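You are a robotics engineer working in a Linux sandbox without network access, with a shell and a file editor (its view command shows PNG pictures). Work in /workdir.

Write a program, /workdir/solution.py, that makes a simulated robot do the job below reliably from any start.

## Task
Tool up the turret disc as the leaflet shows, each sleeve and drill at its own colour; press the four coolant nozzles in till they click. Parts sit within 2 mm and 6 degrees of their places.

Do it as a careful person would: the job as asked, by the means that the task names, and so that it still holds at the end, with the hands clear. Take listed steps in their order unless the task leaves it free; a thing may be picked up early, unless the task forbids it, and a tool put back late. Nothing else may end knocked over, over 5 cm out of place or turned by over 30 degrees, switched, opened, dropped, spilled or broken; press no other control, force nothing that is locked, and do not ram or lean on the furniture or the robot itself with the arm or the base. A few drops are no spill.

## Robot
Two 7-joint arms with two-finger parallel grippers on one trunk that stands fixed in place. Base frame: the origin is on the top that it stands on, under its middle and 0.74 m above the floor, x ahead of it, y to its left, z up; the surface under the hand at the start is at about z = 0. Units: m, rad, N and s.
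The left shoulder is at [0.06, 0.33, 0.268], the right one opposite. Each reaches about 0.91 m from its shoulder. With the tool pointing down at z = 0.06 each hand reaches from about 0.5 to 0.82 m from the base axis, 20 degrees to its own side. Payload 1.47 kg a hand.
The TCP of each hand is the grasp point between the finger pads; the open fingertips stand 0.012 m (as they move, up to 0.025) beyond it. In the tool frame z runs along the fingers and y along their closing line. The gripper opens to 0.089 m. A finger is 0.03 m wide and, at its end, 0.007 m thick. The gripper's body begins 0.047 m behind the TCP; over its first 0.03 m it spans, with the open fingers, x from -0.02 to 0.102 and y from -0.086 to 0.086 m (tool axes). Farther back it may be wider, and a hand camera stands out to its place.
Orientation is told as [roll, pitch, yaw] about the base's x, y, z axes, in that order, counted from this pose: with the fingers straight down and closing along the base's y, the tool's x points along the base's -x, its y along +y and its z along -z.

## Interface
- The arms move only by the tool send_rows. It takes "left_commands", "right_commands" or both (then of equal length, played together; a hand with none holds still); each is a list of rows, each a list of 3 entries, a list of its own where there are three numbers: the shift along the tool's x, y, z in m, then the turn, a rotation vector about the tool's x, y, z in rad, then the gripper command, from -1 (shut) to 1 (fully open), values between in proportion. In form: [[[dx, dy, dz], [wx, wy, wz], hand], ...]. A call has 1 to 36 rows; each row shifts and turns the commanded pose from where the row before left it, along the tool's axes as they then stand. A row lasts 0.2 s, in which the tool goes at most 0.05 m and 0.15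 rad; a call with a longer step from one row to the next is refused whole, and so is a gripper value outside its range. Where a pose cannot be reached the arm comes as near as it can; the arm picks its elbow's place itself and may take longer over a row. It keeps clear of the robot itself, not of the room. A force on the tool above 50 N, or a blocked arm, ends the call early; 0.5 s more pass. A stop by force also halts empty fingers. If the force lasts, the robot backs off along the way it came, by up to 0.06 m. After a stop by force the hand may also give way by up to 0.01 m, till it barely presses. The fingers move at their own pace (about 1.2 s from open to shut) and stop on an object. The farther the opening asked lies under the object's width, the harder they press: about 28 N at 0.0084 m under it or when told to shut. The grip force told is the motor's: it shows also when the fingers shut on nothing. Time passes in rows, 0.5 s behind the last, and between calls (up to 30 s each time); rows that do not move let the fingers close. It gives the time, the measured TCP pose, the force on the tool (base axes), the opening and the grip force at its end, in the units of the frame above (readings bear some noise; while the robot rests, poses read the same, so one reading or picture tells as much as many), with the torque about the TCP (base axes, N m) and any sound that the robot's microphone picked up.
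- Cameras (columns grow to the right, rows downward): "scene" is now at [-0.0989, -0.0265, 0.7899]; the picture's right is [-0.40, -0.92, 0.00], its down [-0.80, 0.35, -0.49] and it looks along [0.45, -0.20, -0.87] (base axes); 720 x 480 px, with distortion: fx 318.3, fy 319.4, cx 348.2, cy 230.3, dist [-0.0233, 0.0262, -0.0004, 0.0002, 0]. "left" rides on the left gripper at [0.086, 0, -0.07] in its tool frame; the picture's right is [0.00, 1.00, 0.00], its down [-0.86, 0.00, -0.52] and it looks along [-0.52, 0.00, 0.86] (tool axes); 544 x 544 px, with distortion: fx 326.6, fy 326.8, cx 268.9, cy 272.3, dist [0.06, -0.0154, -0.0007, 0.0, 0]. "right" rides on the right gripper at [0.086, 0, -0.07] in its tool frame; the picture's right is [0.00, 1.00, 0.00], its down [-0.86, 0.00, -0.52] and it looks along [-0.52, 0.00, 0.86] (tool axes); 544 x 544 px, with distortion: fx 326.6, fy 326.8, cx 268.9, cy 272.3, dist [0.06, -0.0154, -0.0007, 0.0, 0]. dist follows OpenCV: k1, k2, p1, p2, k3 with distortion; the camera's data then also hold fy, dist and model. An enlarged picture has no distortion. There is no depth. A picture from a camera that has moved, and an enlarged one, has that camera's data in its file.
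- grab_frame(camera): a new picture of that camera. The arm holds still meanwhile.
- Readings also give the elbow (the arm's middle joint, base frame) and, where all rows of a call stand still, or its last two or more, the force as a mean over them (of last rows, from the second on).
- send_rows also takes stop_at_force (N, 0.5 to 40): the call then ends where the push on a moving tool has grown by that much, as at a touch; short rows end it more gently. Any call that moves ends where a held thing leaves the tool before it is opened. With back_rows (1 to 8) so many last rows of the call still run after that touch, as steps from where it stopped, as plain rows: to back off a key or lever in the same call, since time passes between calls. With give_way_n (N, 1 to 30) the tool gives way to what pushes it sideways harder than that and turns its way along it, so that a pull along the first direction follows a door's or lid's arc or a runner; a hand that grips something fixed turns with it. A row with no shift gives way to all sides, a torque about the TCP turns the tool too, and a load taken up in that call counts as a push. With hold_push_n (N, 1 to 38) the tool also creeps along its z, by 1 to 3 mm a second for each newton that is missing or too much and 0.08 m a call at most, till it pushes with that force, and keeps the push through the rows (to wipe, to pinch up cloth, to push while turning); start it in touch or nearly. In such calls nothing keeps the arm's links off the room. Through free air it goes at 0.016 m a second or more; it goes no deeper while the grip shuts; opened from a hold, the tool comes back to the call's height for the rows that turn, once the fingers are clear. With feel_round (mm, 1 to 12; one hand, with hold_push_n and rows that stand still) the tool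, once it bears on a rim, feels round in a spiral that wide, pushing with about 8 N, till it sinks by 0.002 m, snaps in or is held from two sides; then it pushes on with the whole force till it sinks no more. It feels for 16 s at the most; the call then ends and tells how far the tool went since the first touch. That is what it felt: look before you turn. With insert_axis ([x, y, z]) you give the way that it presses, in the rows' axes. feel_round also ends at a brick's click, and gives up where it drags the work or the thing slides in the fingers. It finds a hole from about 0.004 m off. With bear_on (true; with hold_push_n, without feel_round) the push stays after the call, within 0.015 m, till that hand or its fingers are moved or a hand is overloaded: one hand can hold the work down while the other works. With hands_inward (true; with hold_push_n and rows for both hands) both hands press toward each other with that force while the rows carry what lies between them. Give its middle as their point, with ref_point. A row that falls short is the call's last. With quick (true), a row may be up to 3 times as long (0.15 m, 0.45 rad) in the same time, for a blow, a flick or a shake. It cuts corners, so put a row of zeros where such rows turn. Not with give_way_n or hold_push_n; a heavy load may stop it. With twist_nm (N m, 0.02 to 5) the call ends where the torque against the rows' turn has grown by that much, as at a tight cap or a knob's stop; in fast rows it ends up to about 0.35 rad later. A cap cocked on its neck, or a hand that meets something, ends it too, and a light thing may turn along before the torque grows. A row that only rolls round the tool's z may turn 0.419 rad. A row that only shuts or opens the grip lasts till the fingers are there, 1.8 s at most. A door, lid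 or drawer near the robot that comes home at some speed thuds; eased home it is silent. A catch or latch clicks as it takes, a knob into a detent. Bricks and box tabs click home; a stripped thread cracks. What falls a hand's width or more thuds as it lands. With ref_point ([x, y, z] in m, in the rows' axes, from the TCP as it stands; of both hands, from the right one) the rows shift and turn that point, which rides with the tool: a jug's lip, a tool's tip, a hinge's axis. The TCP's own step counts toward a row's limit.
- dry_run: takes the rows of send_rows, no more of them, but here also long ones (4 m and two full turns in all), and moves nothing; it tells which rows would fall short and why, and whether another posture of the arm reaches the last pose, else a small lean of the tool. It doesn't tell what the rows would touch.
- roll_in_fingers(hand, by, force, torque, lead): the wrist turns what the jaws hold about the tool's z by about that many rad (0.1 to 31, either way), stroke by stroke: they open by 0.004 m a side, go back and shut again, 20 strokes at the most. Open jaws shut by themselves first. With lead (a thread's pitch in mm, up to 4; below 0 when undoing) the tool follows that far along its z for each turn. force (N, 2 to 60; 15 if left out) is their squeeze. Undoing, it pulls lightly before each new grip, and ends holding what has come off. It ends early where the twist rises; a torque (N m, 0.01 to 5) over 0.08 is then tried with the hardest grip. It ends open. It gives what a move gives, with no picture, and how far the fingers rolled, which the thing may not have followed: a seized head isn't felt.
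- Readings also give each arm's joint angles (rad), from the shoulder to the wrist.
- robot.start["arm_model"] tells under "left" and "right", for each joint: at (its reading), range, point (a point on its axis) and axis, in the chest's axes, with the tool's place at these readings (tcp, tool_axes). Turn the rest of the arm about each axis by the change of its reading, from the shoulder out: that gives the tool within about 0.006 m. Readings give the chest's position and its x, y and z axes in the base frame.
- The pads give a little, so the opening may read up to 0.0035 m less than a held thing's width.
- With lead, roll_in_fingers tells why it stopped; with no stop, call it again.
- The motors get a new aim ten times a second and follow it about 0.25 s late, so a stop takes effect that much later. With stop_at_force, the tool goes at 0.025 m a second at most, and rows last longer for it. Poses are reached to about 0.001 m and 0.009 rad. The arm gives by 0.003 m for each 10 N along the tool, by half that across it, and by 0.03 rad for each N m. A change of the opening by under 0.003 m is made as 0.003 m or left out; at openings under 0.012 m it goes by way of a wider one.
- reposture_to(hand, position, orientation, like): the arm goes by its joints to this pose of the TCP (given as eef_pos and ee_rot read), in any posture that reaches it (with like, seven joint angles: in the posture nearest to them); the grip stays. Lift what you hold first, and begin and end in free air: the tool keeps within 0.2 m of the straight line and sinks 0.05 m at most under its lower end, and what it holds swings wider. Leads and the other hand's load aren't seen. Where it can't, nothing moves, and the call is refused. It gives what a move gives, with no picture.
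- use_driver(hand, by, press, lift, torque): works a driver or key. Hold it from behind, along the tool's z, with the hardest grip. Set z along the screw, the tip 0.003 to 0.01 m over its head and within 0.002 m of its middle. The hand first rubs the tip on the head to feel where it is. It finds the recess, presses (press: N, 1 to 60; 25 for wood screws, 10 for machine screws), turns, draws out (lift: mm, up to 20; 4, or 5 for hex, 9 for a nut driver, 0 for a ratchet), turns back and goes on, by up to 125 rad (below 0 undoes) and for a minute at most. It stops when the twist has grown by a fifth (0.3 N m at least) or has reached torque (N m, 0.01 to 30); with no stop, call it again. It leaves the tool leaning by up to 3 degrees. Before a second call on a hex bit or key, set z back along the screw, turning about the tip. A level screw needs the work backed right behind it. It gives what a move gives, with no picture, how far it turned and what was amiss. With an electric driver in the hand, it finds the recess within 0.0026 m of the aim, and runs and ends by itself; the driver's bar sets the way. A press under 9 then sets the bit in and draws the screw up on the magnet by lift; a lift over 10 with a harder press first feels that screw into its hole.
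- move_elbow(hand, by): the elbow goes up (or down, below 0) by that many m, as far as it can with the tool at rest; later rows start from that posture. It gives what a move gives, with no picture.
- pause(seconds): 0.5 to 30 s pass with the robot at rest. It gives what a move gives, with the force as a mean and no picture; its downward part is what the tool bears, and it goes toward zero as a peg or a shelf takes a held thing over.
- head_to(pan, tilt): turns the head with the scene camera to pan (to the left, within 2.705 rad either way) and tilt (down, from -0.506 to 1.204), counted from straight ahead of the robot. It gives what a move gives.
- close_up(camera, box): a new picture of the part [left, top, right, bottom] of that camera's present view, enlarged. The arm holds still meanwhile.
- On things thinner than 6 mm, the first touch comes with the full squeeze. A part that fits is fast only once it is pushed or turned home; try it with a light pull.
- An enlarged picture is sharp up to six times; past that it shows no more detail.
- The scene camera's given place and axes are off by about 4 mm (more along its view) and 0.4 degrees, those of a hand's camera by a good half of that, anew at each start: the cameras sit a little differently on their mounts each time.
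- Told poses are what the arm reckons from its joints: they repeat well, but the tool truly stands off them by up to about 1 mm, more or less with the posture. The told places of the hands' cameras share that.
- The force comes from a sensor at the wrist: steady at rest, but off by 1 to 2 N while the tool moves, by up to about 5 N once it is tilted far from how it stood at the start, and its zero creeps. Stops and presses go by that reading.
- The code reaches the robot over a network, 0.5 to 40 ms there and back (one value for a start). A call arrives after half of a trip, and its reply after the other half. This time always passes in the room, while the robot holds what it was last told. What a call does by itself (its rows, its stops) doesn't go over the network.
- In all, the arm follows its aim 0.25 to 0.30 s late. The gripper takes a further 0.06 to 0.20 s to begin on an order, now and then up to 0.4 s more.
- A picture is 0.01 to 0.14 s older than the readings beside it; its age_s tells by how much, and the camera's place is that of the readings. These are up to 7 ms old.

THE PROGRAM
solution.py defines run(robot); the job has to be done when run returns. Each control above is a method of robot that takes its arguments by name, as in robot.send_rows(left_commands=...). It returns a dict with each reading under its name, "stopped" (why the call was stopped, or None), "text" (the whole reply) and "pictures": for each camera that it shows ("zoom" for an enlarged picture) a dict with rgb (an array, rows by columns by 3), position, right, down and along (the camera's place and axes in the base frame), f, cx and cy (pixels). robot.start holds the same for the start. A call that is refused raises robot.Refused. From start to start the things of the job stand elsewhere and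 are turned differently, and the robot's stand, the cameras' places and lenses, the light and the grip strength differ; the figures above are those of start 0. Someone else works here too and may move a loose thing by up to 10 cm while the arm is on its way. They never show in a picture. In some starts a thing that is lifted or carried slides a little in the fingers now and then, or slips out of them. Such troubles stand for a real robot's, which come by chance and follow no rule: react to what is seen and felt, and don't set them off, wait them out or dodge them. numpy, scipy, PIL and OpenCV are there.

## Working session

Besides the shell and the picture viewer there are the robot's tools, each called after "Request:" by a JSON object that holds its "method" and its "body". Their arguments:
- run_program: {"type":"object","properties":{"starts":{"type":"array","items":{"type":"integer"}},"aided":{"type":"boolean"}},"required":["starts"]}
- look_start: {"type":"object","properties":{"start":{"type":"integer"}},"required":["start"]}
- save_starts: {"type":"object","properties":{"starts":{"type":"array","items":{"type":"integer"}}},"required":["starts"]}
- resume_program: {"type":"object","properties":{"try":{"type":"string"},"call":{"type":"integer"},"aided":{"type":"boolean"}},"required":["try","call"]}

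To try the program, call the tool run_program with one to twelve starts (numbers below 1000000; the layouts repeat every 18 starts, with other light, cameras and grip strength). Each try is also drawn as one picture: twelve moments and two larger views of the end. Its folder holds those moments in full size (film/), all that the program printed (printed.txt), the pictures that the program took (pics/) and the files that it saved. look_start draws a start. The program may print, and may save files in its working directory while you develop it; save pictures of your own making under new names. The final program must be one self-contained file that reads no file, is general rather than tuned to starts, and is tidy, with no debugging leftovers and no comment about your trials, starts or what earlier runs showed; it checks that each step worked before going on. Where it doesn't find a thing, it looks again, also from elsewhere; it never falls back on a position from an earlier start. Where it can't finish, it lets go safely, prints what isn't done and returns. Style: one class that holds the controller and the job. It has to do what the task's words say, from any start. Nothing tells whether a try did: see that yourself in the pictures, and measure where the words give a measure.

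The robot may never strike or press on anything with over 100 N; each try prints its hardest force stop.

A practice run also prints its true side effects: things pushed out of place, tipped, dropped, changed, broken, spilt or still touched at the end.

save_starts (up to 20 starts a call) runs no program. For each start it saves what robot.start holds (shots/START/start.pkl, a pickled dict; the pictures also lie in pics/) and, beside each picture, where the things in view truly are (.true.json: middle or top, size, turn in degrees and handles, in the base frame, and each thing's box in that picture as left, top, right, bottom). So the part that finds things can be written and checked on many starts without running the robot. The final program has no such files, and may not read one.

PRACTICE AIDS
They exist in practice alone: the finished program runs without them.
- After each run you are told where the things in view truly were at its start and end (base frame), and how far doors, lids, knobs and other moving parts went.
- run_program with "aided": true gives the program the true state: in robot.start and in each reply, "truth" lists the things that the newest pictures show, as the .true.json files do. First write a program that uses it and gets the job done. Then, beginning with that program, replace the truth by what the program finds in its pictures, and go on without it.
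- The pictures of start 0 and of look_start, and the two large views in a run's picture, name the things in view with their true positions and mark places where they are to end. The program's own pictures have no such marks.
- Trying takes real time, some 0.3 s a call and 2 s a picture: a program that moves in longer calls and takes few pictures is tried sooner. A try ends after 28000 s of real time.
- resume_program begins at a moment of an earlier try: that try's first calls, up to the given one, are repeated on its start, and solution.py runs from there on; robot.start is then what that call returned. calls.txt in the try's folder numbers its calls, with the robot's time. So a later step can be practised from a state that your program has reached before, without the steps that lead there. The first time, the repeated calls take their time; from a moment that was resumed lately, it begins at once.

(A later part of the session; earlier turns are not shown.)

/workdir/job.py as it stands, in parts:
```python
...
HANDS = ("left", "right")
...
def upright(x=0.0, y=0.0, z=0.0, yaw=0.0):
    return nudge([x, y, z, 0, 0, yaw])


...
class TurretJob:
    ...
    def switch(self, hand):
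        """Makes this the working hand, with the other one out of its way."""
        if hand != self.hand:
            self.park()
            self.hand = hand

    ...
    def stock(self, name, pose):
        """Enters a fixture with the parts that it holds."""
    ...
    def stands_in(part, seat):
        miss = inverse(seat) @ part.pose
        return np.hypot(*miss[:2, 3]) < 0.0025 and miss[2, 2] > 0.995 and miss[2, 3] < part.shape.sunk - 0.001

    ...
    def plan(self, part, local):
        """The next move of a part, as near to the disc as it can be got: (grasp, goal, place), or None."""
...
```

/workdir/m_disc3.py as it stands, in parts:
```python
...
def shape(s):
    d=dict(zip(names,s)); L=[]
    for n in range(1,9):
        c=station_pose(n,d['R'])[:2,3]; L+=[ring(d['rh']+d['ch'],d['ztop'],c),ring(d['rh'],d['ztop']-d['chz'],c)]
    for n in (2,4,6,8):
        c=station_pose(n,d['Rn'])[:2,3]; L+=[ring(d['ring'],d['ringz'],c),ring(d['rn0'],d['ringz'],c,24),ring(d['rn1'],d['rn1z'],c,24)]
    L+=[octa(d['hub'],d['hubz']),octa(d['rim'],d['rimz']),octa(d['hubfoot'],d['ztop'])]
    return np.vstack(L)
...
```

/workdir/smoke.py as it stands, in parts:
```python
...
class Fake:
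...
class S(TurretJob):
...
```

```bash
cd /workdir; cat dev.py; cat tail_x.py; cat build; cat lg; cat lay.py; cat all18.py
```

```text
# ================= development wrapper (not part of the final program)
import time as _time, pickle as _pickle, os as _os, traceback as _tb
class DevJob(TurretJob):
    def __init__(self, robot):
        self.logf = open("log.txt", "w"); self.nv = 0; self.t0 = _time.time()
        np.set_printoptions(suppress=True, linewidth=200)
        super().__init__(robot)
    quiet = False; seen = None
    def note(self, *words):
        if self.quiet: return
        print(f"[{self.readings.get('clock', 0):.0f}s c{getattr(self.robot, 'n', 0)} v{self.nv}]", *words, file=self.logf, flush=True)
    def look(self, points=None):
        view = super().look(points); self.nv += 1; view.n = self.nv; view.k = 0
        if self.seen is not None: self.seen.append(view)
        return view
    def fit(self, views, things, pivot, span, doubt, *a, **k):
        if self.quiet: return super().fit(views, things, pivot, span, doubt)
        view = views[-1]
        allthings = [*self.fixtures.values(), *self.parts]
        state = dict(view={k_: v for k_, v in vars(view).items() if k_ not in ('rgb', 'image')}, things=[(t.name, t.pose) for t in allthings],
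                     idx=[next(i for i, t in enumerate(allthings) if t is x) for x in things], pivot=pivot, span=span, doubt=doubt, a=a, k=k)
        r = super().fit(views, things, pivot, span, doubt, *a, **k)
        _os.makedirs("fits", exist_ok=True)
        if view.k == 0: cv2.imwrite(f"fits/{view.n:03d}.jpg", view.rgb[:, :, ::-1].astype(np.uint8), [1, 97])
        state['after'] = [t.pose for t in things]; state['r'] = r
        _pickle.dump(state, open(f"fits/{view.n:03d}_{view.k}.pkl", "wb")); view.k += 1
        return r
    def check_hold(self, stopped):
        p = self.held
        try: super().check_hold(stopped)
        except Trouble:
            self.note("DROP", p.name, "tool", self.tool()[:3, 3], "home", (p.home.pose @ p.slot)[:3, 3], stopped)
            print("DROP", p.name, np.round(self.tool()[:3, 3] - (p.home.pose @ p.slot)[:3, 3], 3))
            raise
    def settle(self, *a):
        self.quiet = True
        try: return super().settle(*a)
        finally: self.quiet = False
    def spot_part(self, part, place):
        self.seen = []
        pose = super().spot_part(part, place)
        if self.seen:
            part.pose = pose; ims = []
            for v in self.seen:
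                im = np.clip(v.rgb[:, :, ::-1] * min(2.0, 170 / np.percentile(v.rgb, 85)), 0, 255).astype(np.uint8)
                for u, w in project(v, self.edges_in(v, [part])[:, :3]) if pose is not None else (): cv2.circle(im, (int(u * 16), int(w * 16)), 14, (255, 0, 255), -1, cv2.LINE_AA, 4)
                ims.append(im)
            cv2.imwrite(f"search_{self.nv:03d}.jpg", np.hstack(ims)); part.pose = None
            views = [{k: (x.astype(np.uint8) if k == 'rgb' else x) for k, x in vars(v).items() if k != 'image'} for v in self.seen]
            _pickle.dump(dict(views=views, place=place, pose=pose, index=[p is part for p in self.parts].index(True), truth=self.robot.truth,
                              fixtures={k: f.pose for k, f in self.fixtures.items()}, free=self.free_spots, last=part.last, hand=self.hand, shoulder=self.shoulder,
                              parts=[(p.name, p.pose, p.home.name, p.slot, p.on and p.on.name) for p in self.parts]), open(f"search_{self.nv:03d}.pkl", "wb"))
        self.seen = None
        return pose
    def do_step(self, *a, **k):
        _os.makedirs("states", exist_ok=True)
        state = {k_: v for k_, v in vars(self).items() if k_ not in ('robot', 'logf', 't0')}
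        state['readings'] = {k_: v for k_, v in self.readings.items() if k_ != 'pictures'}
        state['lens'] = {h: {k_: (v if k_ != 'rgb' else v[:, :1]) for k_, v in l.items()} for h, l in self.lens.items()}
        _pickle.dump(state, open(f"states/{self.robot.n:04d}.pkl", "wb"))
        return super().do_step(*a, **k)
class _Count:
    def __init__(self, robot): self.r = robot; self.truth = None; self.n = 0; self.start = robot.start; self.Refused = robot.Refused; self.f = open("replies.txt", "w")
    def __getattr__(self, name):
        def call(**k):
            self.n += 1; rep = getattr(self.r, name)(**k)
            if rep.get('truth'): self.truth = rep['truth']
            extra = [l for l in rep['text'].split('\n') if not l.startswith(('left_', 'right_', 'chest', 'head', 'clock', 'left joints', 'right joints'))]
            h = 'left' if 'left_commands' in k or k.get('hand') == 'left' else 'right'
            if name not in ('close_up',):
                print(self.n, name, h, {a: (len(b) if 'commands' in a else b) for a, b in k.items()}, rep.get('clock'), rep.get(h + '_eef_pos'), rep.get(h + '_ee_rot'), 'F', rep.get(h + '_force'),
                  'w', rep.get(h + '_gripper_width'), rep.get(h + '_finger_force'), 'j', rep.get(h + '_joint angles'), rep['stopped'], extra, file=self.f, flush=True)
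            return rep
        return call
def run(robot):
    if 'arm_model' in robot.start and 'left' in robot.start['pictures']:
        job = DevJob(_Count(robot))
    else:
        path = open('/workdir/RESUME').read().strip(); state = _pickle.load(open(path, 'rb')); state.pop('shapes'); state.pop('columns', 0)
        real = robot.start; robot.start = _pickle.load(open('/workdir/shots/0/start.pkl', 'rb'))
        job = DevJob(_Count(robot)); robot.start = real
        vars(job).update(state); job.robot.n = int(path[-8:-4])
        for t in job.fixtures.values(): t.draws = getattr(t, 'draws', 0)
        for t in job.parts: t.failed = getattr(t, 'failed', []); t.last = getattr(t, 'last', None); t.grip = None
        if 'readings' not in state: job.readings = robot.pause(seconds=0.5); job.robot.n += 1
        for t in [*job.fixtures.values(), *job.parts]: t.shape = job.shapes[t.name]; U, _, W = np.linalg.svd(t.pose[:3, :3]); t.pose = frame(t.pose[:3, 3], U @ W)
    try:
        job.run()
    except Exception:
        job.note(_tb.format_exc()); print(_tb.format_exc()[-200:])
    job.note("real time", _time.time() - job.t0, "cpu", _time.process_time())

# ---- practice only: lets each part fall once, to try the recovery
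def _pick(self, part, grasp):
    if part.on is not part.home or getattr(part, 'dropped', 0):
        return TurretJob.pick(self, part, grasp)
    part.dropped = 1; rng = self.rng
    take = self.take_hold(part, grasp); self.held, part.on = part, None
    lift = max(part.shape.stem, 0.026 * ("drill" in part.name))
    a, d = rng.uniform(0, 2 * PI), rng.uniform(0.002, 0.012)
    goal = upright(d * np.cos(a), d * np.sin(a), lift + rng.uniform(0.004, 0.035)) @ take @ nudge([0, 0, 0, *rng.normal(0, 0.07, 2), 0])
    self.follow(self.straight(take, raised(take, lift + 0.003), 0.008) + self.straight(raised(take, lift + 0.003), goal))
    self.set_opening(part.grip.width + 0.015); self.stay(2)
    self.opening[self.hand] = 0
    self.send(self.straight(goal, raised(goal, 0.04), 0.04))
    self.in_hand = inverse(self.tool()) @ goal @ self.in_hand
    self.check_hold("left the tool")
def _step(self, name, local):
    try:
        _do(self, name, local)
    except Lost as lost:
        self.note("LOST", lost); print("LOST", lost)
        if self.held: self.let_go()
        self.parts = [p for p in self.parts if not (getattr(p, 'dropped', 0) and p.name == name and p.on is not self.fixtures['disc'])]
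        if name == 'boring holder' or 'sleeve' in name:
            self.todo[1:] = [s for s in self.todo[1:] if np.abs(s[1][:2, 3] - local[:2, 3]).max() > 0.001]
def _steps(self):
    self.rng = rng = np.random.default_rng(int(self.robot.start['pictures']['right']['rgb'].astype(int).sum()))
    s = TurretJob.steps(self); a, b = rng.permutation(4)[:2]
    return [s[a], s[4], s[5 + rng.integers(3)], s[8 + a], s[8 + b], s[12 + a], s[12 + b], s[16 + a], s[16 + b]]
_do = DevJob.do_step
DevJob.pick, DevJob.do_step, DevJob.steps = _pick, _step, _steps
#!/bin/bash
cd /workdir
if [ "$1" = final ]; then cp job.py solution.py; else cat job.py dev.py $1 > solution.py; fi
python3 -m py_compile solution.py
#!/bin/bash
d=$(ls -d /workdir/runs/${1:-}* | tail -1); echo $d; grep -v "spot\|colours" $d/log.txt | cut -c1-${2:-200}
"""layouts as measured in earlier runs (offline use only)"""
import glob,pickle,re,numpy as np
from smoke import *
def layouts():
    L={}
    for d in sorted(glob.glob('runs/02[0-9]_start*'))+sorted(glob.glob('runs/03*_start*')):
        n=int(d.split('start')[1])
        fs=sorted(glob.glob(d+'/states/*.pkl'))
        if fs:
            st=pickle.load(open(fs[-1],'rb')); P={k:f.pose for k,f in st['fixtures'].items()}
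            q=sum(getattr(f,'inspected',0) for f in st['fixtures'].values())
        elif glob.glob(d+'/drops.pkl'):
            P=pickle.load(open(d+'/drops.pkl','rb'))[0]['fixtures']; q=5
        else: continue
        if (n%18 not in L or q>L[n%18][0]) and '027_start3' not in d: L[n%18]=(q,P,d)
    return L
def scene(P):
    f=Fake(); j=S(f); f.job=j
    for k,p in P.items(): j.stock(k,p)
    for p,c in zip([p for p in j.parts if 'drill' in p.name],['blue','yellow','red','green']): p.name=c+' drill'; p.shape=j.shapes[p.name]
    return j
if __name__=='__main__':
    np.set_printoptions(suppress=True,linewidth=200,precision=3)
    for n,(q,P,d) in sorted(layouts().items()):
        j=scene(P); disc=j.fixtures['disc']; out=[]
        mounted=[Record(name=k,shape=j.shapes[k],pose=disc.pose@station_pose(s)) for k,s in HOLDER_STATIONS.items()]
        parts=list(j.parts); fx=dict(j.fixtures)
        for p in parts:
            j.parts=mounted; j.fixtures={'disc':disc}; j.columns=[]
            c=j.clearance([raised(p.pose,h) for h in np.arange(0.035,0.12,0.004)] + [raised(p.pose,h) for h in (0.025,0.03)],p.shape.points[p.shape.points[:,2]>-0.001])
            if c<0.016: out.append(f"{p.name}@{p.home.name}:{c*1000:.0f}")
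        print(n,q,d[5:],out)
from lay import *
import time
np.set_printoptions(suppress=True,linewidth=200,precision=3)
S.note=lambda s,*w: print('    ',*w) if w[0] in ('TROUBLE','draw aside') or w[0]=='=====' and (w[2]=='left' or w[4]!='disc' or abs(w[5][4])>0.25) else None
L=layouts()
for n in map(int,sys.argv[2:]) if sys.argv[2:] else sorted(L):
    q,P,d=L[n]; rng=np.random.default_rng(n); s=float(sys.argv[1])
    P={k:p@upright(*rng.normal(0,s,2),0,rng.normal(0,3*s)) if k in RACKS else p for k,p in P.items()}
    j=scene(P); j.calibrated=set(HANDS); print(n,flush=True)
    for f in j.fixtures.values(): f.inspected=True
    j.hand='left'; j.switch('right'); j.run()
```

```bash
cd /workdir; sed -n 876,910p job.py; echo ......; sed -n 1404,1428p job.py; cat smoke.py; ls runs | tail -20; ls runs/029_start2 | head -40
```

```text
        self.note("free", np.round(self.free_spots, 2).tolist())
        self.switch(min(HANDS, key=lambda hand: self.polar(best["disc"][1], hand)[1]))

    def view_from(self, point, distance, yaw):
        """Brings the camera to face a point, with that yaw of the tool; gives whether that could be had."""
        axes = tool_axes(yaw, 0)
        goal = frame(point - axes @ moved(self.mount[self.hand], (0, -0.1 * distance, distance)), axes)
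        place = self.polar(goal)
        return (0.25 < place[3] < 2 * PI - 0.25 and place[1] > 0.18 and self.posture(goal)[0] < 0.635
                and self.clearance([goal], self.outline(self.width(), self.held, self.in_hand)) > 0.02
                and self.try_travel(goal))

    def inspect(self, fixture):
        """Measures a fixture from nearby, best seen across its length; gives whether that worked.

        A rack that was measured before, or that is not seen at once, may have been moved, so
        it is also looked for by its colours.
        """
        top = upright(z=fixture.shape.top)
        half_x, half_y = np.add(fixture.shape.half, 0.025)
        corners = level(rectangle(-half_x, half_x, -half_y, half_y), fixture.shape.top)
        across, bearing = yaw_of(fixture.pose), self.polar(fixture.pose)[0]
        doubtful = fixture.inspected
        for yaw in sorted((across + turn for turn in np.arange(8) * PI / 4),
                          key=lambda yaw: 3 * abs(np.sin(yaw - across)) - np.cos(yaw - bearing)):
            if not self.view_from(moved(fixture.pose, top[:3, 3]), 0.32, yaw):
                continue
            guesses, found = [fixture.pose], []
            if doubtful and fixture.name in RACKS:
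                guesses.append(self.spot_fixture(self.look(), fixture.name, fixture.pose)[1])
                self.note("respot", fixture.name, np.round(step_of(inverse(guesses[0]) @ guesses[1]), 3))
            for guess in guesses:
                self.relocate(fixture, guess)
                view = self.look(moved(guess, corners))
                found.append((self.measure(view, fixture, top, 0.02), fixture.pose, view))
......
        shift = max(shifts, key=merit)
        self.note("draw aside", part.name, rack.name, self.headroom(part), shift[:2, 3], self.headroom(part, shift))
        goal = Record(stage=0, on=self.table, places=shift @ part.pose[None])
        for hand in self.hands():
            for grasp, place in self.options(part, goal, hand):
                self.use(hand)
                if self.passable(part, grasp, place):
                    take = self.take_hold(part, grasp)
                    stopped = self.send(self.straight(take, shift @ take, 0.002) + [shift @ take], stop_at_force=30)
                    self.note("drawn", stopped, self.force(), np.round((self.tool() - take)[:3, 3], 4))
                    self.relocate(rack, upright(*(self.tool() - take)[:2, 3]) @ rack.pose)
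                    self.set_opening(part.grip.gap)
                    self.shift_to(raised(self.aim[self.hand], self.hover_height(part)), 0.01)
                    self.examine(rack)
                    return

    def make_room(self):
        """Sees to it that no part is caught in its rack under the bit of a holder on the disc."""
        for part in self.parts:
            if part.on is part.home and not part.home.inspected and self.headroom(part) < 0.015:
                self.examine(part.home)
            if part.on is part.home and part.home.draws < 3 and self.headroom(part) < 0.002:
                part.home.draws += 1
                self.draw_aside(part)

"""offline: plays the job against a kinematic stand-in with perfect vision, to catch plain errors in the code"""
import sys, pickle, glob, numpy as np
import job
from job import *
class Fake:
    class Refused(Exception): pass
    def __init__(s):
        s.start=pickle.load(open('shots/0/start.pkl','rb')); s.r=dict(s.start); s.n=0
    def pose(s,h):
        return frame(s.r[h+'_eef_pos'],Rotation.from_euler('xyz',s.r[h+'_ee_rot']).as_matrix()@DOWN)
    def send_rows(s,**k):
        s.n+=1
        for h in HANDS:
            rows=k.get(h+'_commands')
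            if not rows: continue
            assert 1<=len(rows)<=36
            p=s.pose(h)
            for d,w,g in rows:
                assert np.linalg.norm(d)<=0.05 and np.linalg.norm(w)<=0.15 and -1<=g<=1,(d,w,g)
                p=p@nudge([*d,*w])
            s.r[h+'_eef_pos']=p[:3,3].tolist(); s.r[h+'_ee_rot']=Rotation.from_matrix(p[:3,:3]@DOWN).as_euler('xyz').tolist()
            w=(g+1)/2*OPEN; s.r[h+'_gripper_width']=max(w,s.job.floor())
            t=s.job.polar(p,h)[3]; j=list(s.r[h+'_joint angles']); j[6]=PI-t if h=='right' else t-PI; s.r[h+'_joint angles']=j
        s.r.update(stopped=None,text='',heard='snap'); return dict(s.r)
    def dry_run(s,**k): return dict(text='')
    def move_elbow(s,**k): return dict(s.r)
    def reposture_to(s,**k): return dict(s.r)
    def close_up(s,camera,box):
        return dict(pictures=dict(zoom=dict(f=326*544/(box[2]-box[0]),cx=(270-box[0])*544/(box[2]-box[0]),cy=(272-box[1])*544/(box[2]-box[0]),rgb=s.start['pictures']['right']['rgb'])))
class S(TurretJob):
    part=None
    def floor(s): return s.part.grip.width if s.part else 0
    def take_hold(s,part,*a): s.part=part; return super().take_hold(part,*a)
    def push_home(s,*a): s.part=None; super().push_home(*a); return True
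    def fit(s,*a): return 0.9
    def tell_colours(s,*a): return True
    def search(s,part): part.pose=part.home.pose@part.slot@upright(yaw=yaw_of(inverse(part.home.pose@part.slot)@part.last)); part.on=part.home
    def note(s,*w):
        if w[0] in ('=====','TROUBLE','draw aside','drawn') or V: print(*w)
V=False
def make(path):
    f=Fake(); j=S(f); f.job=j
    st=pickle.load(open(path,'rb')); st.pop('shapes')
    for k in ('fixtures','parts','todo','hand','mount','shoulder','calibrated','aim','opening','free_spots'): setattr(j,k,st.get(k,[]))
    for p in j.parts: p.failed=[]; p.last=p.grip=None
    for p in j.fixtures.values(): p.draws=0
    f.r.update(st['readings']); j.readings=dict(f.r)
    for t in [*j.fixtures.values(),*j.parts]: t.shape=j.shapes[t.name]
    return j
if __name__=='__main__':
    np.set_printoptions(suppress=True,linewidth=200)
    d=glob.glob(f'runs/{sys.argv[1]}')[0]; fs=sorted(glob.glob(d+'/states/*.pkl'))
    j=make(fs[0]); last=pickle.load(open(fs[-1],'rb'))
    for p,q in zip(j.parts,last['parts']): p.name=q.name; p.shape=j.shapes[p.name]
    j.run(); print('calls',j.robot.n)
025_start3
025_start5
025_start7
026_start1
026_start10
026_start13
026_start15
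026_start17
026_start3
026_start5
026_start7
027_start3
027_start7
028_start1
028_start10
028_start3
029_start0
029_start2
029_start5
029_start9
calls.txt
film
film.png
fits
log.txt
pics
printed.txt
replies.txt
search_022.jpg
search_022.pkl
search_039.jpg
search_039.pkl
search_052.jpg
search_052.pkl
search_063.jpg
search_063.pkl
search_067.jpg
search_067.pkl
search_074.jpg
search_074.pkl
search_076.jpg
search_076.pkl
search_080.jpg
search_080.pkl
search_082.jpg
search_082.pkl
search_084.jpg
search_084.pkl
search_088.jpg
search_088.pkl
search_090.jpg
search_090.pkl
search_092.jpg
search_092.pkl
search_094.jpg
search_094.pkl
search_096.jpg
search_096.pkl
search_098.jpg
search_098.pkl
```

```bash
cd /workdir; cat > t_plan.py <<'EOF'
"""offline: planner on recorded fallen poses"""
from smoke import *
import time
np.set_printoptions(suppress=True,linewidth=200,precision=3)
def load(path):
    d=pickle.load(open(path,'rb')); f=Fake(); j=S(f); f.job=j
    for k,p in d['fixtures'].items(): j.stock(k,p)
    j.parts=[]
    for name,pose,home,slot,on in d['parts']:
        j.parts.append(Record(name=name,shape=j.shapes[name],pose=pose,home=j.fixtures[home],slot=slot,on=j.fixtures.get(on),last=None,grip=None,failed=[]))
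    j.free_spots=d['free']; j.calibrated=set(HANDS)
    for f in j.fixtures.values(): f.inspected=True
    part=j.parts[d['index']]; part.last=d['last']
    return j,part,d
if __name__=='__main__':
  for path in sys.argv[1:]:
    j,part,d=load(path)
    if d['pose'] is None: continue
    part.pose=d['pose']
    if not part.shape.keyed: part.pose = part.pose @ upright(yaw=np.arctan2(part.pose[2, 1], part.pose[2, 0]))
    slot=part.home.pose@part.slot
    if j.stands_in(part,slot): continue
    j.hand='left'; j.switch('right')
    local=next(l for n,l in j.todo if n==part.name)
    print(path,part.name,'up',round(part.pose[2,2],2),part.pose[:3,3],'free',len(j.free_spots),flush=True)
    t=time.time()
    try: j.plan(part,local)
    except (Lost,Trouble) as e: print('   !!',e)
    print('   t',round(time.time()-t,1),flush=True)
EOF
python3 t_plan.py runs/029_*/search_*.pkl 2>&1 | cut -c1-190
```

```text
runs/029_start0/search_028.pkl nozzle up 0.0 [ 0.196 -0.664  0.007] free 9
===== nozzle right to table [-1.18  0.34  0.03  3.13 -0.11 -0.  ] [-0.62  0.51  0.03  4.29 -0.1  -0.  ] 2 0.015 0.0017
   t 11.3
runs/029_start0/search_033.pkl nozzle up -0.01 [0.525 0.022 0.007] free 9
===== nozzle right to table [ 0.65  0.57  0.03  3.   -0.1  -0.  ] [-0.62  0.51  0.03  4.29 -0.1  -0.  ] 2 0.015 0.0017
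   t 12.3
runs/029_start2/search_022.pkl nozzle up 1.0 [ 0.328 -0.644  0.035] free 4
===== nozzle right to disc [-0.86  0.41  0.06  2.69  0.01 -0.02] [ 0.28  0.26  0.11  2.6   0.   -0.  ] 0 0.015 0.0
   t 0.2
runs/029_start2/search_039.pkl stopper up 0.69 [ 0.352 -0.441  0.053] free 4
===== stopper right to orange carrier [-0.39  0.31  0.08  1.21 -0.6  -0.  ] [-0.31  0.32  0.07  0.91  0.21  0.  ] 1 0.034 0.0062
   t 3.6
runs/029_start2/search_067.pkl black holder up -1.0 [ 0.181 -0.504  0.024] free 4
===== black holder right to table [-0.95  0.21  0.03  1.65 -0.42 -0.01] [-1.13  0.32  0.03  1.66 -0.42  0.  ] 3 0.046 0.031
   t 10.6
runs/029_start2/search_153.pkl boring holder up -1.0 [ 0.32  -0.055  0.036] free 4
===== boring holder right to table [ 0.81  0.38  0.05  3.78 -0.42  0.  ] [-1.23  0.31  0.03  4.37  1.15  0.  ] 2 0.046 0.0333
   t 3.3
runs/029_start2/search_161.pkl boring holder up 0.85 [0.236 0.026 0.063] free 4
===== boring holder right to gold carrier [ 1.07  0.41  0.1   2.03 -0.52  0.18] [ 1.14  0.39  0.08  1.89 -0.    0.  ] 1 0.039 0.0
   t 9.1
runs/029_start2/search_183.pkl blue sleeve up 0.68 [ 0.313 -0.591  0.041] free 4
===== blue sleeve right to rack [-0.81  0.35  0.06  3.5  -0.02 -0.  ] [-0.82  0.37  0.06  1.83 -0.84  0.  ] 1 0.034 0.008
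   t 1.3
runs/029_start2/search_205.pkl blue drill up 1.0 [0.558 0.126 0.035] free 4
===== blue drill right to disc [ 0.74  0.68  0.13  2.07 -0.01 -0.  ] [0.13 0.36 0.18 2.23 0.   0.  ] 0 0.012 0.0
   t 0.2
runs/029_start5/search_023.pkl nozzle up 0.84 [ 0.343 -0.618  0.032] free 6
===== nozzle right to rack [-0.78  0.39  0.06  2.29 -0.12 -0.28] [-0.8   0.41  0.06  2.16 -0.63 -0.  ] 1 0.015 0.0
   t 2.5
runs/029_start5/search_051.pkl stopper up 0.69 [ 0.38  -0.463  0.053] free 6
===== stopper right to orange carrier [-0.38  0.35  0.08  1.15  0.02  0.  ] [-0.31  0.36  0.07  1.17  0.84  0.  ] 1 0.034 0.016
   t 1.2
runs/029_start5/search_077.pkl gold holder up 0.94 [ 0.365 -0.052  0.064] free 6
===== gold holder right to gold carrier [ 0.77  0.46  0.1   3.72  0.09 -0.32] [ 0.82  0.45  0.07  3.66 -0.   -0.  ] 1 0.016 0.0
   t 0.9
runs/029_start5/search_199.pkl boring holder up 1.0 [ 0.418 -0.062  0.04 ] free 6
===== boring holder right to disc [ 0.64  0.45  0.08  0.71  0.   -0.  ] [ 0.19  0.23  0.11  3.74  0.   -0.  ] 0 0.039 0.0
   t 0.3
runs/029_start5/search_207.pkl boring holder up 1.0 [ 0.417 -0.061  0.04 ] free 6
===== boring holder right to disc [ 0.64  0.45  0.08  0.7  -0.   -0.  ] [ 0.19  0.23  0.11  3.74  0.   -0.  ] 0 0.039 0.0
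   t 0.3
runs/029_start5/search_222.pkl blue sleeve up 0.7 [ 0.345 -0.569  0.041] free 6
===== blue sleeve right to rack [-0.71  0.36  0.06  3.76 -0.05 -0.  ] [-0.67  0.38  0.06  4.12 -0.84  0.  ] 1 0.034 0.008
   t 1.3
runs/029_start5/search_250.pkl blue drill up 1.0 [0.331 0.15  0.014] free 6
===== blue drill right to disc [1.06 0.55 0.11 2.07 0.   0.  ] [ 0.12  0.36  0.18  2.24  0.   -0.  ] 0 0.012 0.0
   t 0.3
runs/029_start9/search_022.pkl nozzle up 1.0 [ 0.27  -0.651  0.036] free 6
===== nozzle right to disc [-0.99  0.38  0.06  1.57 -0.    0.  ] [0.28 0.26 0.1  1.55 0.   0.  ] 0 0.015 0.0
   t 0.2
runs/029_start9/search_064.pkl gold holder up -1.0 [0.287 0.148 0.024] free 6
===== gold holder left to table [-0.71  0.29  0.06  4.84  1.04  0.01] [-1.71  0.54  0.03  2.23 -0.52 -0.  ] 2 0.02 0.0612
   t 21.4
runs/029_start9/search_081.pkl boring holder up -1.0 [ 0.408 -0.068  0.035] free 6
===== boring holder right to table [ 0.66  0.44  0.04  4.33 -0.42 -0.  ] [-1.49  0.33  0.03  4.63  1.15  0.  ] 2 0.046 0.0308
   t 3.2
runs/029_start9/search_089.pkl boring holder up 0.51 [0.306 0.014 0.06 ] free 6
===== boring holder right to gold carrier [ 0.95  0.46  0.09  2.69 -0.34  0.46] [ 0.94  0.4   0.08  5.45  0.63 -0.  ] 1 0.039 0.0
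   t 3.2
runs/029_start9/search_115.pkl red sleeve up 1.0 [ 0.356 -0.577  0.05 ] free 6
===== red sleeve right to disc [-0.7   0.39  0.08  1.43 -0.    0.  ] [ 0.2   0.23  0.13  1.63 -0.   -0.  ] 0 0.034 0.0
   t 0.2
runs/029_start9/search_130.pkl red drill up -0.03 [0.417 0.167 0.04 ] free 6
   !! neither hand can move the red drill
   t 59.2
```

```bash
cd /workdir; ./build; cp job.py job_v8.py
```

```text
(no output)
```

Request:
{"method": "run_program", "body": {"starts": [22,24,26,29]}}

```text
start 22: the program ran to its end; ended at 744 s after 524 calls; force stops 0; side effects: none; picture: runs/030_start22/film.png
truly, at the start (base frame, m): black roughing holder middle [0.243, -0.447, 0.035], turned -71.0 degrees; gold threading holder middle [0.34, 0.014, 0.035], turned 98.0 degrees; orange blanking stopper middle [0.355, -0.392, 0.036], turned -71.0 degrees; boring holder middle [0.403, 0.008, 0.041], turned 98.0 degrees; boring holder middle [0.18, -0.455, 0.041], turned -71.0 degrees; boring holder middle [0.297, -0.415, 0.041], turned -71.0 degrees; green reducing sleeve middle [0.342, -0.585, 0.023], turned -81.0 degrees; machine reamer middle [0.401, 0.112, 0.063], turned -81.0 degrees; red reducing sleeve middle [0.397, -0.576, 0.023], turned -81.0 degrees; spotting drill middle [0.456, 0.12, 0.049], turned -81.0 degrees; yellow reducing sleeve middle [0.453, -0.568, 0.023], turned -81.0 degrees; core drill middle [0.512, 0.129, 0.054], turned -81.0 degrees; blue reducing sleeve middle [0.287, -0.593, 0.023], turned -81.0 degrees; stub drill middle [0.567, 0.138, 0.059], turned -81.0 degrees; coolant nozzle middle [0.294, -0.642, 0.038], turned -81.0 degrees; coolant nozzle middle [0.35, -0.634, 0.038], turned -81.0 degrees
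truly, at the end (base frame, m): black roughing holder middle [0.242, -0.22, 0.065], turned 180.0 degrees; silver finishing holder middle [0.35, -0.332, 0.065], turned -90.0 degrees; gold threading holder middle [0.35, -0.11, 0.065], turned 90.0 degrees; orange blanking stopper middle [0.442, -0.22, 0.066], turned -90.0 degrees; boring holder middle [0.283, -0.153, 0.071], turned 135.0 degrees; boring holder middle [0.283, -0.287, 0.071], turned -134.0 degrees; boring holder middle [0.417, -0.287, 0.071], turned -45.0 degrees; boring holder middle [0.417, -0.153, 0.071], turned 45.0 degrees; green reducing sleeve middle [0.415, -0.155, 0.101], turned -14.0 degrees; machine reamer middle [0.415, -0.155, 0.137], turned -105.0 degrees; red reducing sleeve middle [0.285, -0.285, 0.101], turned -41.0 degrees; spotting drill middle [0.286, -0.285, 0.123], turned -104.0 degrees; yellow reducing sleeve middle [0.285, -0.155, 0.101], turned -14.0 degrees; core drill middle [0.285, -0.155, 0.128], turned -75.0 degrees; blue reducing sleeve middle [0.416, -0.285, 0.101], turned -15.0 degrees; stub drill middle [0.416, -0.286, 0.133], turned -105.0 degrees
DROP boring holder [ 0.002 -0.002  0.079]
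Trying again, as the boring holder slipped out of the fingers.

start 24: the program ran to its end; ended at 677 s after 506 calls; force stops 0; side effects: none; picture: runs/030_start24/film.png
truly, at the start (base frame, m): black roughing holder middle [0.304, -0.407, 0.035], turned -111.0 degrees; gold threading holder middle [0.353, 0.001, 0.035], turned 101.0 degrees; boring holder middle [0.295, -0.025, 0.041], turned 101.0 degrees; boring holder middle [0.417, -0.002, 0.041], turned 101.0 degrees; boring holder middle [0.25, -0.373, 0.041], turned -111.0 degrees; boring holder middle [0.366, -0.417, 0.041], turned -111.0 degrees; green reducing sleeve middle [0.25, -0.585, 0.023], turned -119.0 degrees; red reducing sleeve middle [0.299, -0.612, 0.023], turned -119.0 degrees; spotting drill middle [0.361, 0.122, 0.049], turned -93.0 degrees; yellow reducing sleeve middle [0.348, -0.64, 0.023], turned -119.0 degrees; core drill middle [0.417, 0.119, 0.054], turned -93.0 degrees; blue reducing sleeve middle [0.201, -0.558, 0.023], turned -119.0 degrees; stub drill middle [0.473, 0.115, 0.059], turned -93.0 degrees; coolant nozzle middle [0.177, -0.601, 0.038], turned -119.0 degrees; coolant nozzle middle [0.226, -0.629, 0.038], turned -119.0 degrees; coolant nozzle middle [0.274, -0.656, 0.038], turned -119.0 degrees
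truly, at the end (base frame, m): black roughing holder middle [0.242, -0.22, 0.065], turned 180.0 degrees; silver finishing holder middle [0.35, -0.332, 0.065], turned -90.0 degrees; gold threading holder middle [0.35, -0.11, 0.065], turned 90.0 degrees; orange blanking stopper middle [0.442, -0.22, 0.066], turned -90.0 degrees; boring holder middle [0.283, -0.153, 0.071], turned 134.0 degrees; boring holder middle [0.283, -0.287, 0.071], turned -134.0 degrees; boring holder middle [0.417, -0.288, 0.071], turned -44.0 degrees; boring holder middle [0.417, -0.153, 0.071], turned 46.0 degrees; green reducing sleeve middle [0.415, -0.155, 0.101], turned -45.0 degrees; machine reamer middle [0.415, -0.155, 0.137], turned -135.0 degrees; red reducing sleeve middle [0.284, -0.285, 0.101], turned -15.0 degrees; spotting drill middle [0.284, -0.285, 0.123], turned -135.0 degrees; yellow reducing sleeve middle [0.285, -0.155, 0.101], turned -44.0 degrees; core drill middle [0.285, -0.156, 0.128], turned -105.0 degrees; stub drill middle [0.415, -0.286, 0.133], turned -135.0 degrees; coolant nozzle middle [0.313, -0.258, 0.088], turned -47.0 degrees

start 26: the program ran to its end; ended at 792 s after 571 calls; force stops 0; side effects: none; picture: runs/030_start26/film.png
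truly, at the start (base frame, m): black roughing holder middle [0.326, -0.426, 0.035], turned -95.0 degrees; gold threading holder middle [0.382, -0.038, 0.035], turned 85.0 degrees; orange blanking stopper middle [0.451, -0.422, 0.036], turned -95.0 degrees; boring holder middle [0.319, -0.047, 0.041], turned 85.0 degrees; boring holder middle [0.443, -0.058, 0.041], turned 85.0 degrees; boring holder middle [0.265, -0.407, 0.041], turned -95.0 degrees; boring holder middle [0.389, -0.419, 0.041], turned -95.0 degrees; green reducing sleeve middle [0.434, -0.578, 0.023], turned -124.0 degrees; red reducing sleeve middle [0.481, -0.609, 0.023], turned -124.0 degrees; yellow reducing sleeve middle [0.528, -0.64, 0.023], turned -124.0 degrees; core drill middle [0.384, 0.107, 0.054], turned -92.0 degrees; blue reducing sleeve middle [0.388, -0.547, 0.023], turned -124.0 degrees; stub drill middle [0.44, 0.105, 0.059], turned -92.0 degrees; coolant nozzle middle [0.36, -0.589, 0.038], turned -124.0 degrees; coolant nozzle middle [0.407, -0.62, 0.038], turned -124.0 degrees; coolant nozzle middle [0.453, -0.651, 0.038], turned -124.0 degrees
truly, at the end (base frame, m): black roughing holder middle [0.242, -0.22, 0.065], turned -179.0 degrees; silver finishing holder middle [0.35, -0.332, 0.065], turned -90.0 degrees; gold threading holder middle [0.35, -0.11, 0.065], turned 90.0 degrees; orange blanking stopper middle [0.442, -0.22, 0.066], turned -95.0 degrees; boring holder middle [0.283, -0.153, 0.071], turned 135.0 degrees; boring holder middle [0.283, -0.287, 0.071], turned -136.0 degrees; boring holder middle [0.417, -0.287, 0.071], turned -44.0 degrees; boring holder middle [0.417, -0.153, 0.071], turned 45.0 degrees; green reducing sleeve middle [0.415, -0.155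, 0.101], turned -74.0 degrees; machine reamer middle [0.415, -0.155, 0.137], turned -135.0 degrees; red reducing sleeve middle [0.285, -0.285, 0.101], turned -75.0 degrees; spotting drill middle [0.285, -0.285, 0.123], turned -136.0 degrees; yellow reducing sleeve middle [0.285, -0.154, 0.101], turned -51.0 degrees; core drill middle [0.285, -0.154, 0.128], turned -105.0 degrees; stub drill middle [0.416, -0.284, 0.133], turned -135.0 degrees; coolant nozzle middle [0.313, -0.257, 0.089], turned -71.0 degrees
Trying again, as the boring holder does not sit right.

start 29: the program ran to its end; ended at 688 s after 513 calls; force stops 0; side effects: none; picture: runs/030_start29/film.png
truly, at the start (base frame, m): black roughing holder middle [0.255, -0.455, 0.035], turned -99.0 degrees; gold threading holder middle [0.284, -0.003, 0.035], turned 89.0 degrees; boring holder middle [0.221, -0.018, 0.041], turned 89.0 degrees; boring holder middle [0.345, -0.019, 0.041], turned 89.0 degrees; boring holder middle [0.196, -0.432, 0.041], turned -99.0 degrees; boring holder middle [0.318, -0.452, 0.041], turned -99.0 degrees; green reducing sleeve middle [0.299, -0.607, 0.023], turned -79.0 degrees; machine reamer middle [0.311, 0.115, 0.063], turned -55.0 degrees; red reducing sleeve middle [0.354, -0.597, 0.023], turned -79.0 degrees; spotting drill middle [0.357, 0.147, 0.049], turned -55.0 degrees; yellow reducing sleeve middle [0.409, -0.586, 0.023], turned -79.0 degrees; core drill middle [0.403, 0.179, 0.054], turned -55.0 degrees; blue reducing sleeve middle [0.244, -0.617, 0.023], turned -79.0 degrees; stub drill middle [0.449, 0.211, 0.059], turned -55.0 degrees; coolant nozzle middle [0.253, -0.666, 0.038], turned -79.0 degrees; coolant nozzle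 middle [0.308, -0.656, 0.038], turned -79.0 degrees
truly, at the end (base frame, m): black roughing holder middle [0.242, -0.22, 0.065], turned -180.0 degrees; silver finishing holder middle [0.35, -0.332, 0.065], turned -90.0 degrees; gold threading holder middle [0.35, -0.11, 0.065], turned 90.0 degrees; orange blanking stopper middle [0.442, -0.22, 0.066], turned -90.0 degrees; boring holder middle [0.283, -0.153, 0.071], turned 134.0 degrees; boring holder middle [0.283, -0.287, 0.071], turned -134.0 degrees; boring holder middle [0.417, -0.287, 0.071], turned -45.0 degrees; boring holder middle [0.417, -0.153, 0.071], turned 45.0 degrees; green reducing sleeve middle [0.415, -0.155, 0.101], turned -16.0 degrees; machine reamer middle [0.415, -0.155, 0.137], turned -75.0 degrees; red reducing sleeve middle [0.285, -0.285, 0.101], turned -14.0 degrees; spotting drill middle [0.285, -0.285, 0.123], turned -110.0 degrees; yellow reducing sleeve middle [0.285, -0.155, 0.101], turned -16.0 degrees; core drill middle [0.285, -0.155, 0.128], turned -75.0 degrees; blue reducing sleeve middle [0.416, -0.285, 0.101], turned -15.0 degrees; stub drill middle [0.416, -0.285, 0.133], turned -105.0 degrees
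```

```bash
cd /workdir; ls runs/030_start26; cat runs/030_start26/printed.txt | head; for s in 22 24 26 29; do echo == $s; grep -n "pushed\|TROUBLE\|DROP\|real time\|sits" runs/030_start$s/log.txt | cut -c1-130; done
```

```text
calls.txt
film
film.png
fits
log.txt
pics
printed.txt
replies.txt
search_067.jpg
search_067.pkl
solution.py
states
Trying again, as the boring holder does not sit right.
== 22
54:[109s c71 v19] sits 0.89 [-0.1  0.   0.1 -4.1  1.  -0. ]
73:[138s c95 v23] sits 0.89 [-0.   0.1  0.3 -6.5  4.2 -0. ]
135:[170s c119 v27] sits 0.9 [-0.2 -0.   0.3 -7.  -1.8 -0. ]
159:[204s c148 v31] sits 0.88 [-0.2  0.1  0.8 -1.5 10.8  0. ]
192:[244s c186 v35] sits 0.89 [ 0.   0.2  0.1 -3.6 -1.1 -0. ]
206:[269s c206 v40] sits 0.81 [ 0.5  0.1 -0.8 -1.4  3.3 -0.6]
224:[298s c223 v44] sits 0.82 [  0.1  -0.   -0.8   2.1 -12.7  -8.6]
246:[328s c245 v48] sits 0.82 [ 0.1  0.1 -0.6 -0.  -1.8 -5.3]
259:[357s c263 v52] sits 0.89 [-0.  -0.3  0.6 -3.9  3.2 25.5]
272:[378s c280 v56] sits 0.86 [-0.4 -0.2 -0.3  2.   4.3 -7.4]
278:[391s c288 v57] DROP boring holder tool [ 0.1809 -0.4542  0.1189] home [ 0.17887897 -0.45256934  0.03997079] stopped in row 6 
279:[391s c288 v57] TROUBLE the boring holder slipped out of the fingers
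297:[475s c323 v68] sits 0.83 [-0.2  0.  -0.3  3.2  4.8  7.4]
310:[500s c340 v72] sits 0.84 [-0.1 -0.  -0.2  1.   3.  -3.2]
326:[526s c361 v76] sits 0.89 [0.1 0.3 0.1 1.2 0.9 0. ]
342:[553s c382 v80] sits 0.91 [-0.2  0.1  0.   1.2  1.8  0. ]
358:[578s c403 v84] sits 0.89 [ 0.4 -0.3  0.3  1.8  4.9  0. ]
371:[601s c420 v88] sits 0.9 [ 0.   0.2 -0.1 -1.7  1.5  0. ]
386:[632s c440 v93] sits 0.82 [-0.3  0.5  0.7 -4.3 -1.3  0. ]
399:[657s c457 v97] sits 0.97 [ 0.1  0.7  1.5 -3.2  2.3 -0. ]
405:[667s c465 v97] pushed False [ 0.48 -0.33 -0.41 -4.   -2.    1.15]
408:[670s c468 v98] sits 0.97 [ 0.1  0.7  1.5 -2.6  2.8 -0. ]
421:[694s c485 v102] sits 0.85 [ 0.1  0.4 -1.1  1.4  3.2 -0. ]
446:[735s c518 v106] pushed False [-0.18  0.11 -0.62 -2.    0.   -1.83]
449:[737s c521 v107] sits 0.9 [-0.4  0.4  2.5 -2.8 -1.6  0. ]
450:[744s c524 v107] real time 990.2901401519775 cpu 112.038038956
== 24
62:[120s c78 v20] sits 0.83 [-0.3  0.   1.3  4.8 -5.8  0. ]
68:[130s c86 v20] pushed True [ 0.03  0.13  0.09  2.   -0.   -3.2 ]
71:[132s c89 v21] sits 0.84 [-0.3 -0.1  0.8 -4.9 -0.1 -0. ]
90:[161s c113 v25] sits 0.85 [-0.1 -0.   1.  -7.8 17.3  0. ]
114:[196s c142 v29] sits 0.85 [-0.2 -0.   0.5  1.1  0.8  0. ]
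133:[226s c166 v33] sits 0.88 [-0.2  0.1  1.   5.  -0.   0. ]
166:[269s c204 v37] sits 0.92 [-0.  -0.3  0.1 -1.5  4.3 -0. ]
180:[294s c224 v42] sits 0.78 [ 0.3  0.1 -0.6  2.8  0.1  2.2]
196:[322s c245 v46] sits 0.8 [  0.4   0.   -1.    4.8 -11.    0.2]
209:[343s c262 v50] sits 0.85 [ 0.9  0.2 -1.6  1.1 -1.6 -2. ]
222:[368s c279 v54] sits 0.85 [ 0.1 -0.1 -1.4  3.3  0.9 15.7]
235:[389s c296 v58] sits 0.83 [-0.2  0.1 -0.6  2.5  5.8 -9.1]
248:[412s c313 v62] sits 0.85 [ 0.   0.1  0.7 -3.   2.3  7.8]
261:[438s c330 v66] sits 0.91 [-0.3 -0.1  0.6  4.2  4.5 17.1]
274:[461s c347 v70] sits 0.9 [ 0.1 -0.3  0.4  2.2  6.4 -0. ]
287:[485s c364 v74] sits 0.92 [ 0.3  0.7  0.5 -3.5  3.  -0. ]
307:[521s c392 v78] pushed False [-0.4  -0.15  0.28 -2.    0.   -3.5 ]
310:[523s c395 v79] sits 0.91 [ 0.2 -0.2  0.6  2.5  6.3 -0. ]
323:[547s c412 v83] sits 0.9 [-0.1  0.1  0.3  2.7  5.  -0. ]
346:[585s c441 v88] sits 0.88 [ 0.2  0.3  0.8 -5.9  2.3 -0. ]
359:[609s c458 v92] sits 0.96 [0.2 0.5 0.3 1.8 1.1 0. ]
372:[634s c475 v96] sits 0.82 [ 0.1  0.4 -1.6  3.  -2.2 -0. ]
385:[657s c492 v100] sits 0.94 [ -0.    0.6   1.9 -11.1  -1.3  -0. ]
391:[668s c500 v100] pushed False [-0.08 -0.33  0.57  2.    4.   -1.06]
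394:[670s c503 v101] sits 0.91 [-0.   0.4  1.5 -9.  -2.3  0. ]
395:[677s c506 v101] real time 844.3037195205688 cpu 45.496460595
== 26
58:[112s c76 v19] sits 0.91 [ -0.1   0.    1.2  -7.  -10.8  -0. ]
77:[141s c100 v23] sits 0.82 [-0.2 -0.2  0.5 -2.6 -0.8 -0. ]
100:[169s c124 v28] sits 0.88 [-0.1 -0.1  1.4 -1.3 -0.8 -0. ]
106:[178s c132 v28] pushed True [ 0.52 -0.96 -1.22 -2.   -0.    4.29]
109:[180s c135 v29] sits 0.86 [-0.1  0.   0.4  5.2 -0.7  0. ]
127:[208s c158 v33] sits 0.9 [-0.2  0.   0.9 -0.8  0.2 -0. ]
167:[274s c212 v42] sits 0.91 [  0.3  -0.2  -0.1 -14.6   1.8  -0. ]
186:[296s c229 v46] sits 0.89 [ 0.1  0.2 -0.8  2.8 -9.6 -2.7]
204:[319s c246 v50] sits 0.77 [ 0.2 -0.2 -0.2  7.5 -4.7 -2.3]
220:[348s c267 v54] sits 0.83 [ 0.6 -0.2 -1.5 -7.1 10.7  9. ]
238:[378s c291 v58] sits 0.84 [-0.7  0.3  1.2 -0.9  5.5 -9.8]
250:[395s c305 v58] pushed False [-0.76 -2.24 -2.26  0.    2.   -0.25]
253:[397s c308 v59] sits 0.87 [-0.6  0.3  0.9 -0.6  6.  -5. ]
262:[410s c319 v59] pushed False [-0.53 -1.09 -1.95  2.01 12.   -1.84]
265:[412s c322 v60] sits 0.85 [  0.3   0.1  -0.1  -1.8   7.5 -12.2]
266:[412s c322 v60] TROUBLE the boring holder does not sit right
275:[484s c344 v68] sits 0.8 [ -0.3  -1.2  -0.1  -3.6   3.3 -12.5]
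288:[505s c361 v72] sits 0.85 [-0.5 -0.4  0.1 -1.7 -0.4  5.2]
301:[530s c378 v76] sits 0.85 [ 0.3 -0.5 -0.6  5.7  7.6  1.8]
315:[555s c395 v80] sits 0.87 [-0.7 -0.7 -0.6  6.5  1.7  4.9]
328:[578s c412 v84] sits 0.86 [-0.4  0.4  0.9 -1.4  5.8  0. ]
347:[613s c439 v88] pushed False [ 0.4   0.51 -0.85  2.    2.    2.52]
350:[616s c442 v89] sits 0.89 [-0.2 -0.2 -0.2  1.1  4.9  0. ]
366:[640s c463 v93] sits 0.85 [-0.2  0.3  1.   0.   5.1  0. ]
379:[662s c480 v97] sits 0.88 [-0.3 -0.  -0.2 -3.   5.8  0. ]
394:[691s c500 v102] sits 0.82 [-0.1 -0.3  0.5  8.6 -2.3 -0. ]
408:[722s c519 v106] sits 0.95 [ 0.3 -0.5  1.   0.1 -0.2 -0. ]
424:[749s c540 v110] sits 0.83 [ 0.2 -0.3 -0.6 -2.2  0.3 -0. ]
437:[773s c557 v114] sits 0.9 [-0.1 -0.4  1.9 10.6 -2.  -0. ]
443:[783s c565 v114] pushed False [-0.58  0.02 -0.67 -2.   -4.   -2.19]
446:[785s c568 v115] sits 0.9 [ 0.  -0.4  2.1 11.  -2.6 -0. ]
447:[792s c571 v115] real time 1049.5307812690735 cpu 110.610618358
== 29
55:[108s c71 v18] sits 0.91 [-0.2  0.1  1.7 10.2 11.4 -0. ]
61:[118s c79 v18] pushed True [-0.4   0.56  0.49  2.    2.   -0.77]
64:[120s c82 v19] sits 0.86 [-0.2  0.2  1.8 -2.5 25.6  0. ]
83:[149s c106 v23] sits 0.87 [ 0.   0.   0.1 -2.3  5.6  0. ]
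104:[180s c132 v27] sits 0.88 [-0.1  0.1  0.4 -4.  -4.4  0. ]
125:[211s c158 v31] sits 0.9 [-0.2  0.1  1.1  1.4  2.1  0. ]
160:[256s c200 v36] sits 0.91 [-0.  -0.3  0.  -2.8  3.6 -0. ]
174:[281s c220 v41] sits 0.83 [ 0.4  0.1 -0.8  1.8 -1.3 -3.2]
193:[310s c237 v45] sits 0.68 [  0.3   0.3  -0.4  -1.6 -13.3   5.2]
209:[339s c258 v49] sits 0.86 [ 0.6 -0.2 -1.4 -2.6 11.9  4. ]
222:[363s c275 v53] sits 0.9 [-0.2 -0.   0.5 -0.8  1.3 11.3]
235:[384s c292 v57] sits 0.86 [ -0.5   0.2  -0.2   3.3   2.8 -10.3]
248:[410s c309 v61] sits 0.79 [-0.2 -0.4  0.3  1.9  6.   2. ]
261:[437s c326 v65] sits 0.82 [ 0.3  0.  -0.1 -2.   1.9  0.3]
277:[463s c347 v69] sits 0.9 [ 0.1  0.3  0.3  3.1  2.  -0. ]
290:[485s c364 v73] sits 0.91 [ 0.5  0.3  0.8 -0.9  4.2 -0. ]
303:[508s c381 v77] sits 0.87 [ 0.5 -0.2  0.2  1.3  3.9  0. ]
316:[530s c398 v81] sits 0.89 [ 0.5  0.2  0.  -0.2  3.7  0. ]
331:[560s c418 v86] sits 0.88 [ 0.3  0.4  1.  -4.7  1.9 -0. ]
357:[608s c453 v90] pushed False [-0.41  0.17 -0.87  0.    0.    3.04]
360:[610s c456 v91] sits 0.96 [0.1 0.6 1.5 2.4 0.1 0. ]
373:[636s c473 v95] sits 0.82 [ 0.2  0.5 -1.4  2.6  1.9 -0. ]
399:[678s c507 v99] pushed False [ 1.69  0.12  0.41 -0.    2.    1.88]
402:[680s c510 v100] sits 0.93 [ -0.1   0.6   2.5 -11.2  -1.3   0. ]
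403:[688s c513 v100] real time 869.6768612861633 cpu 44.088911096
```

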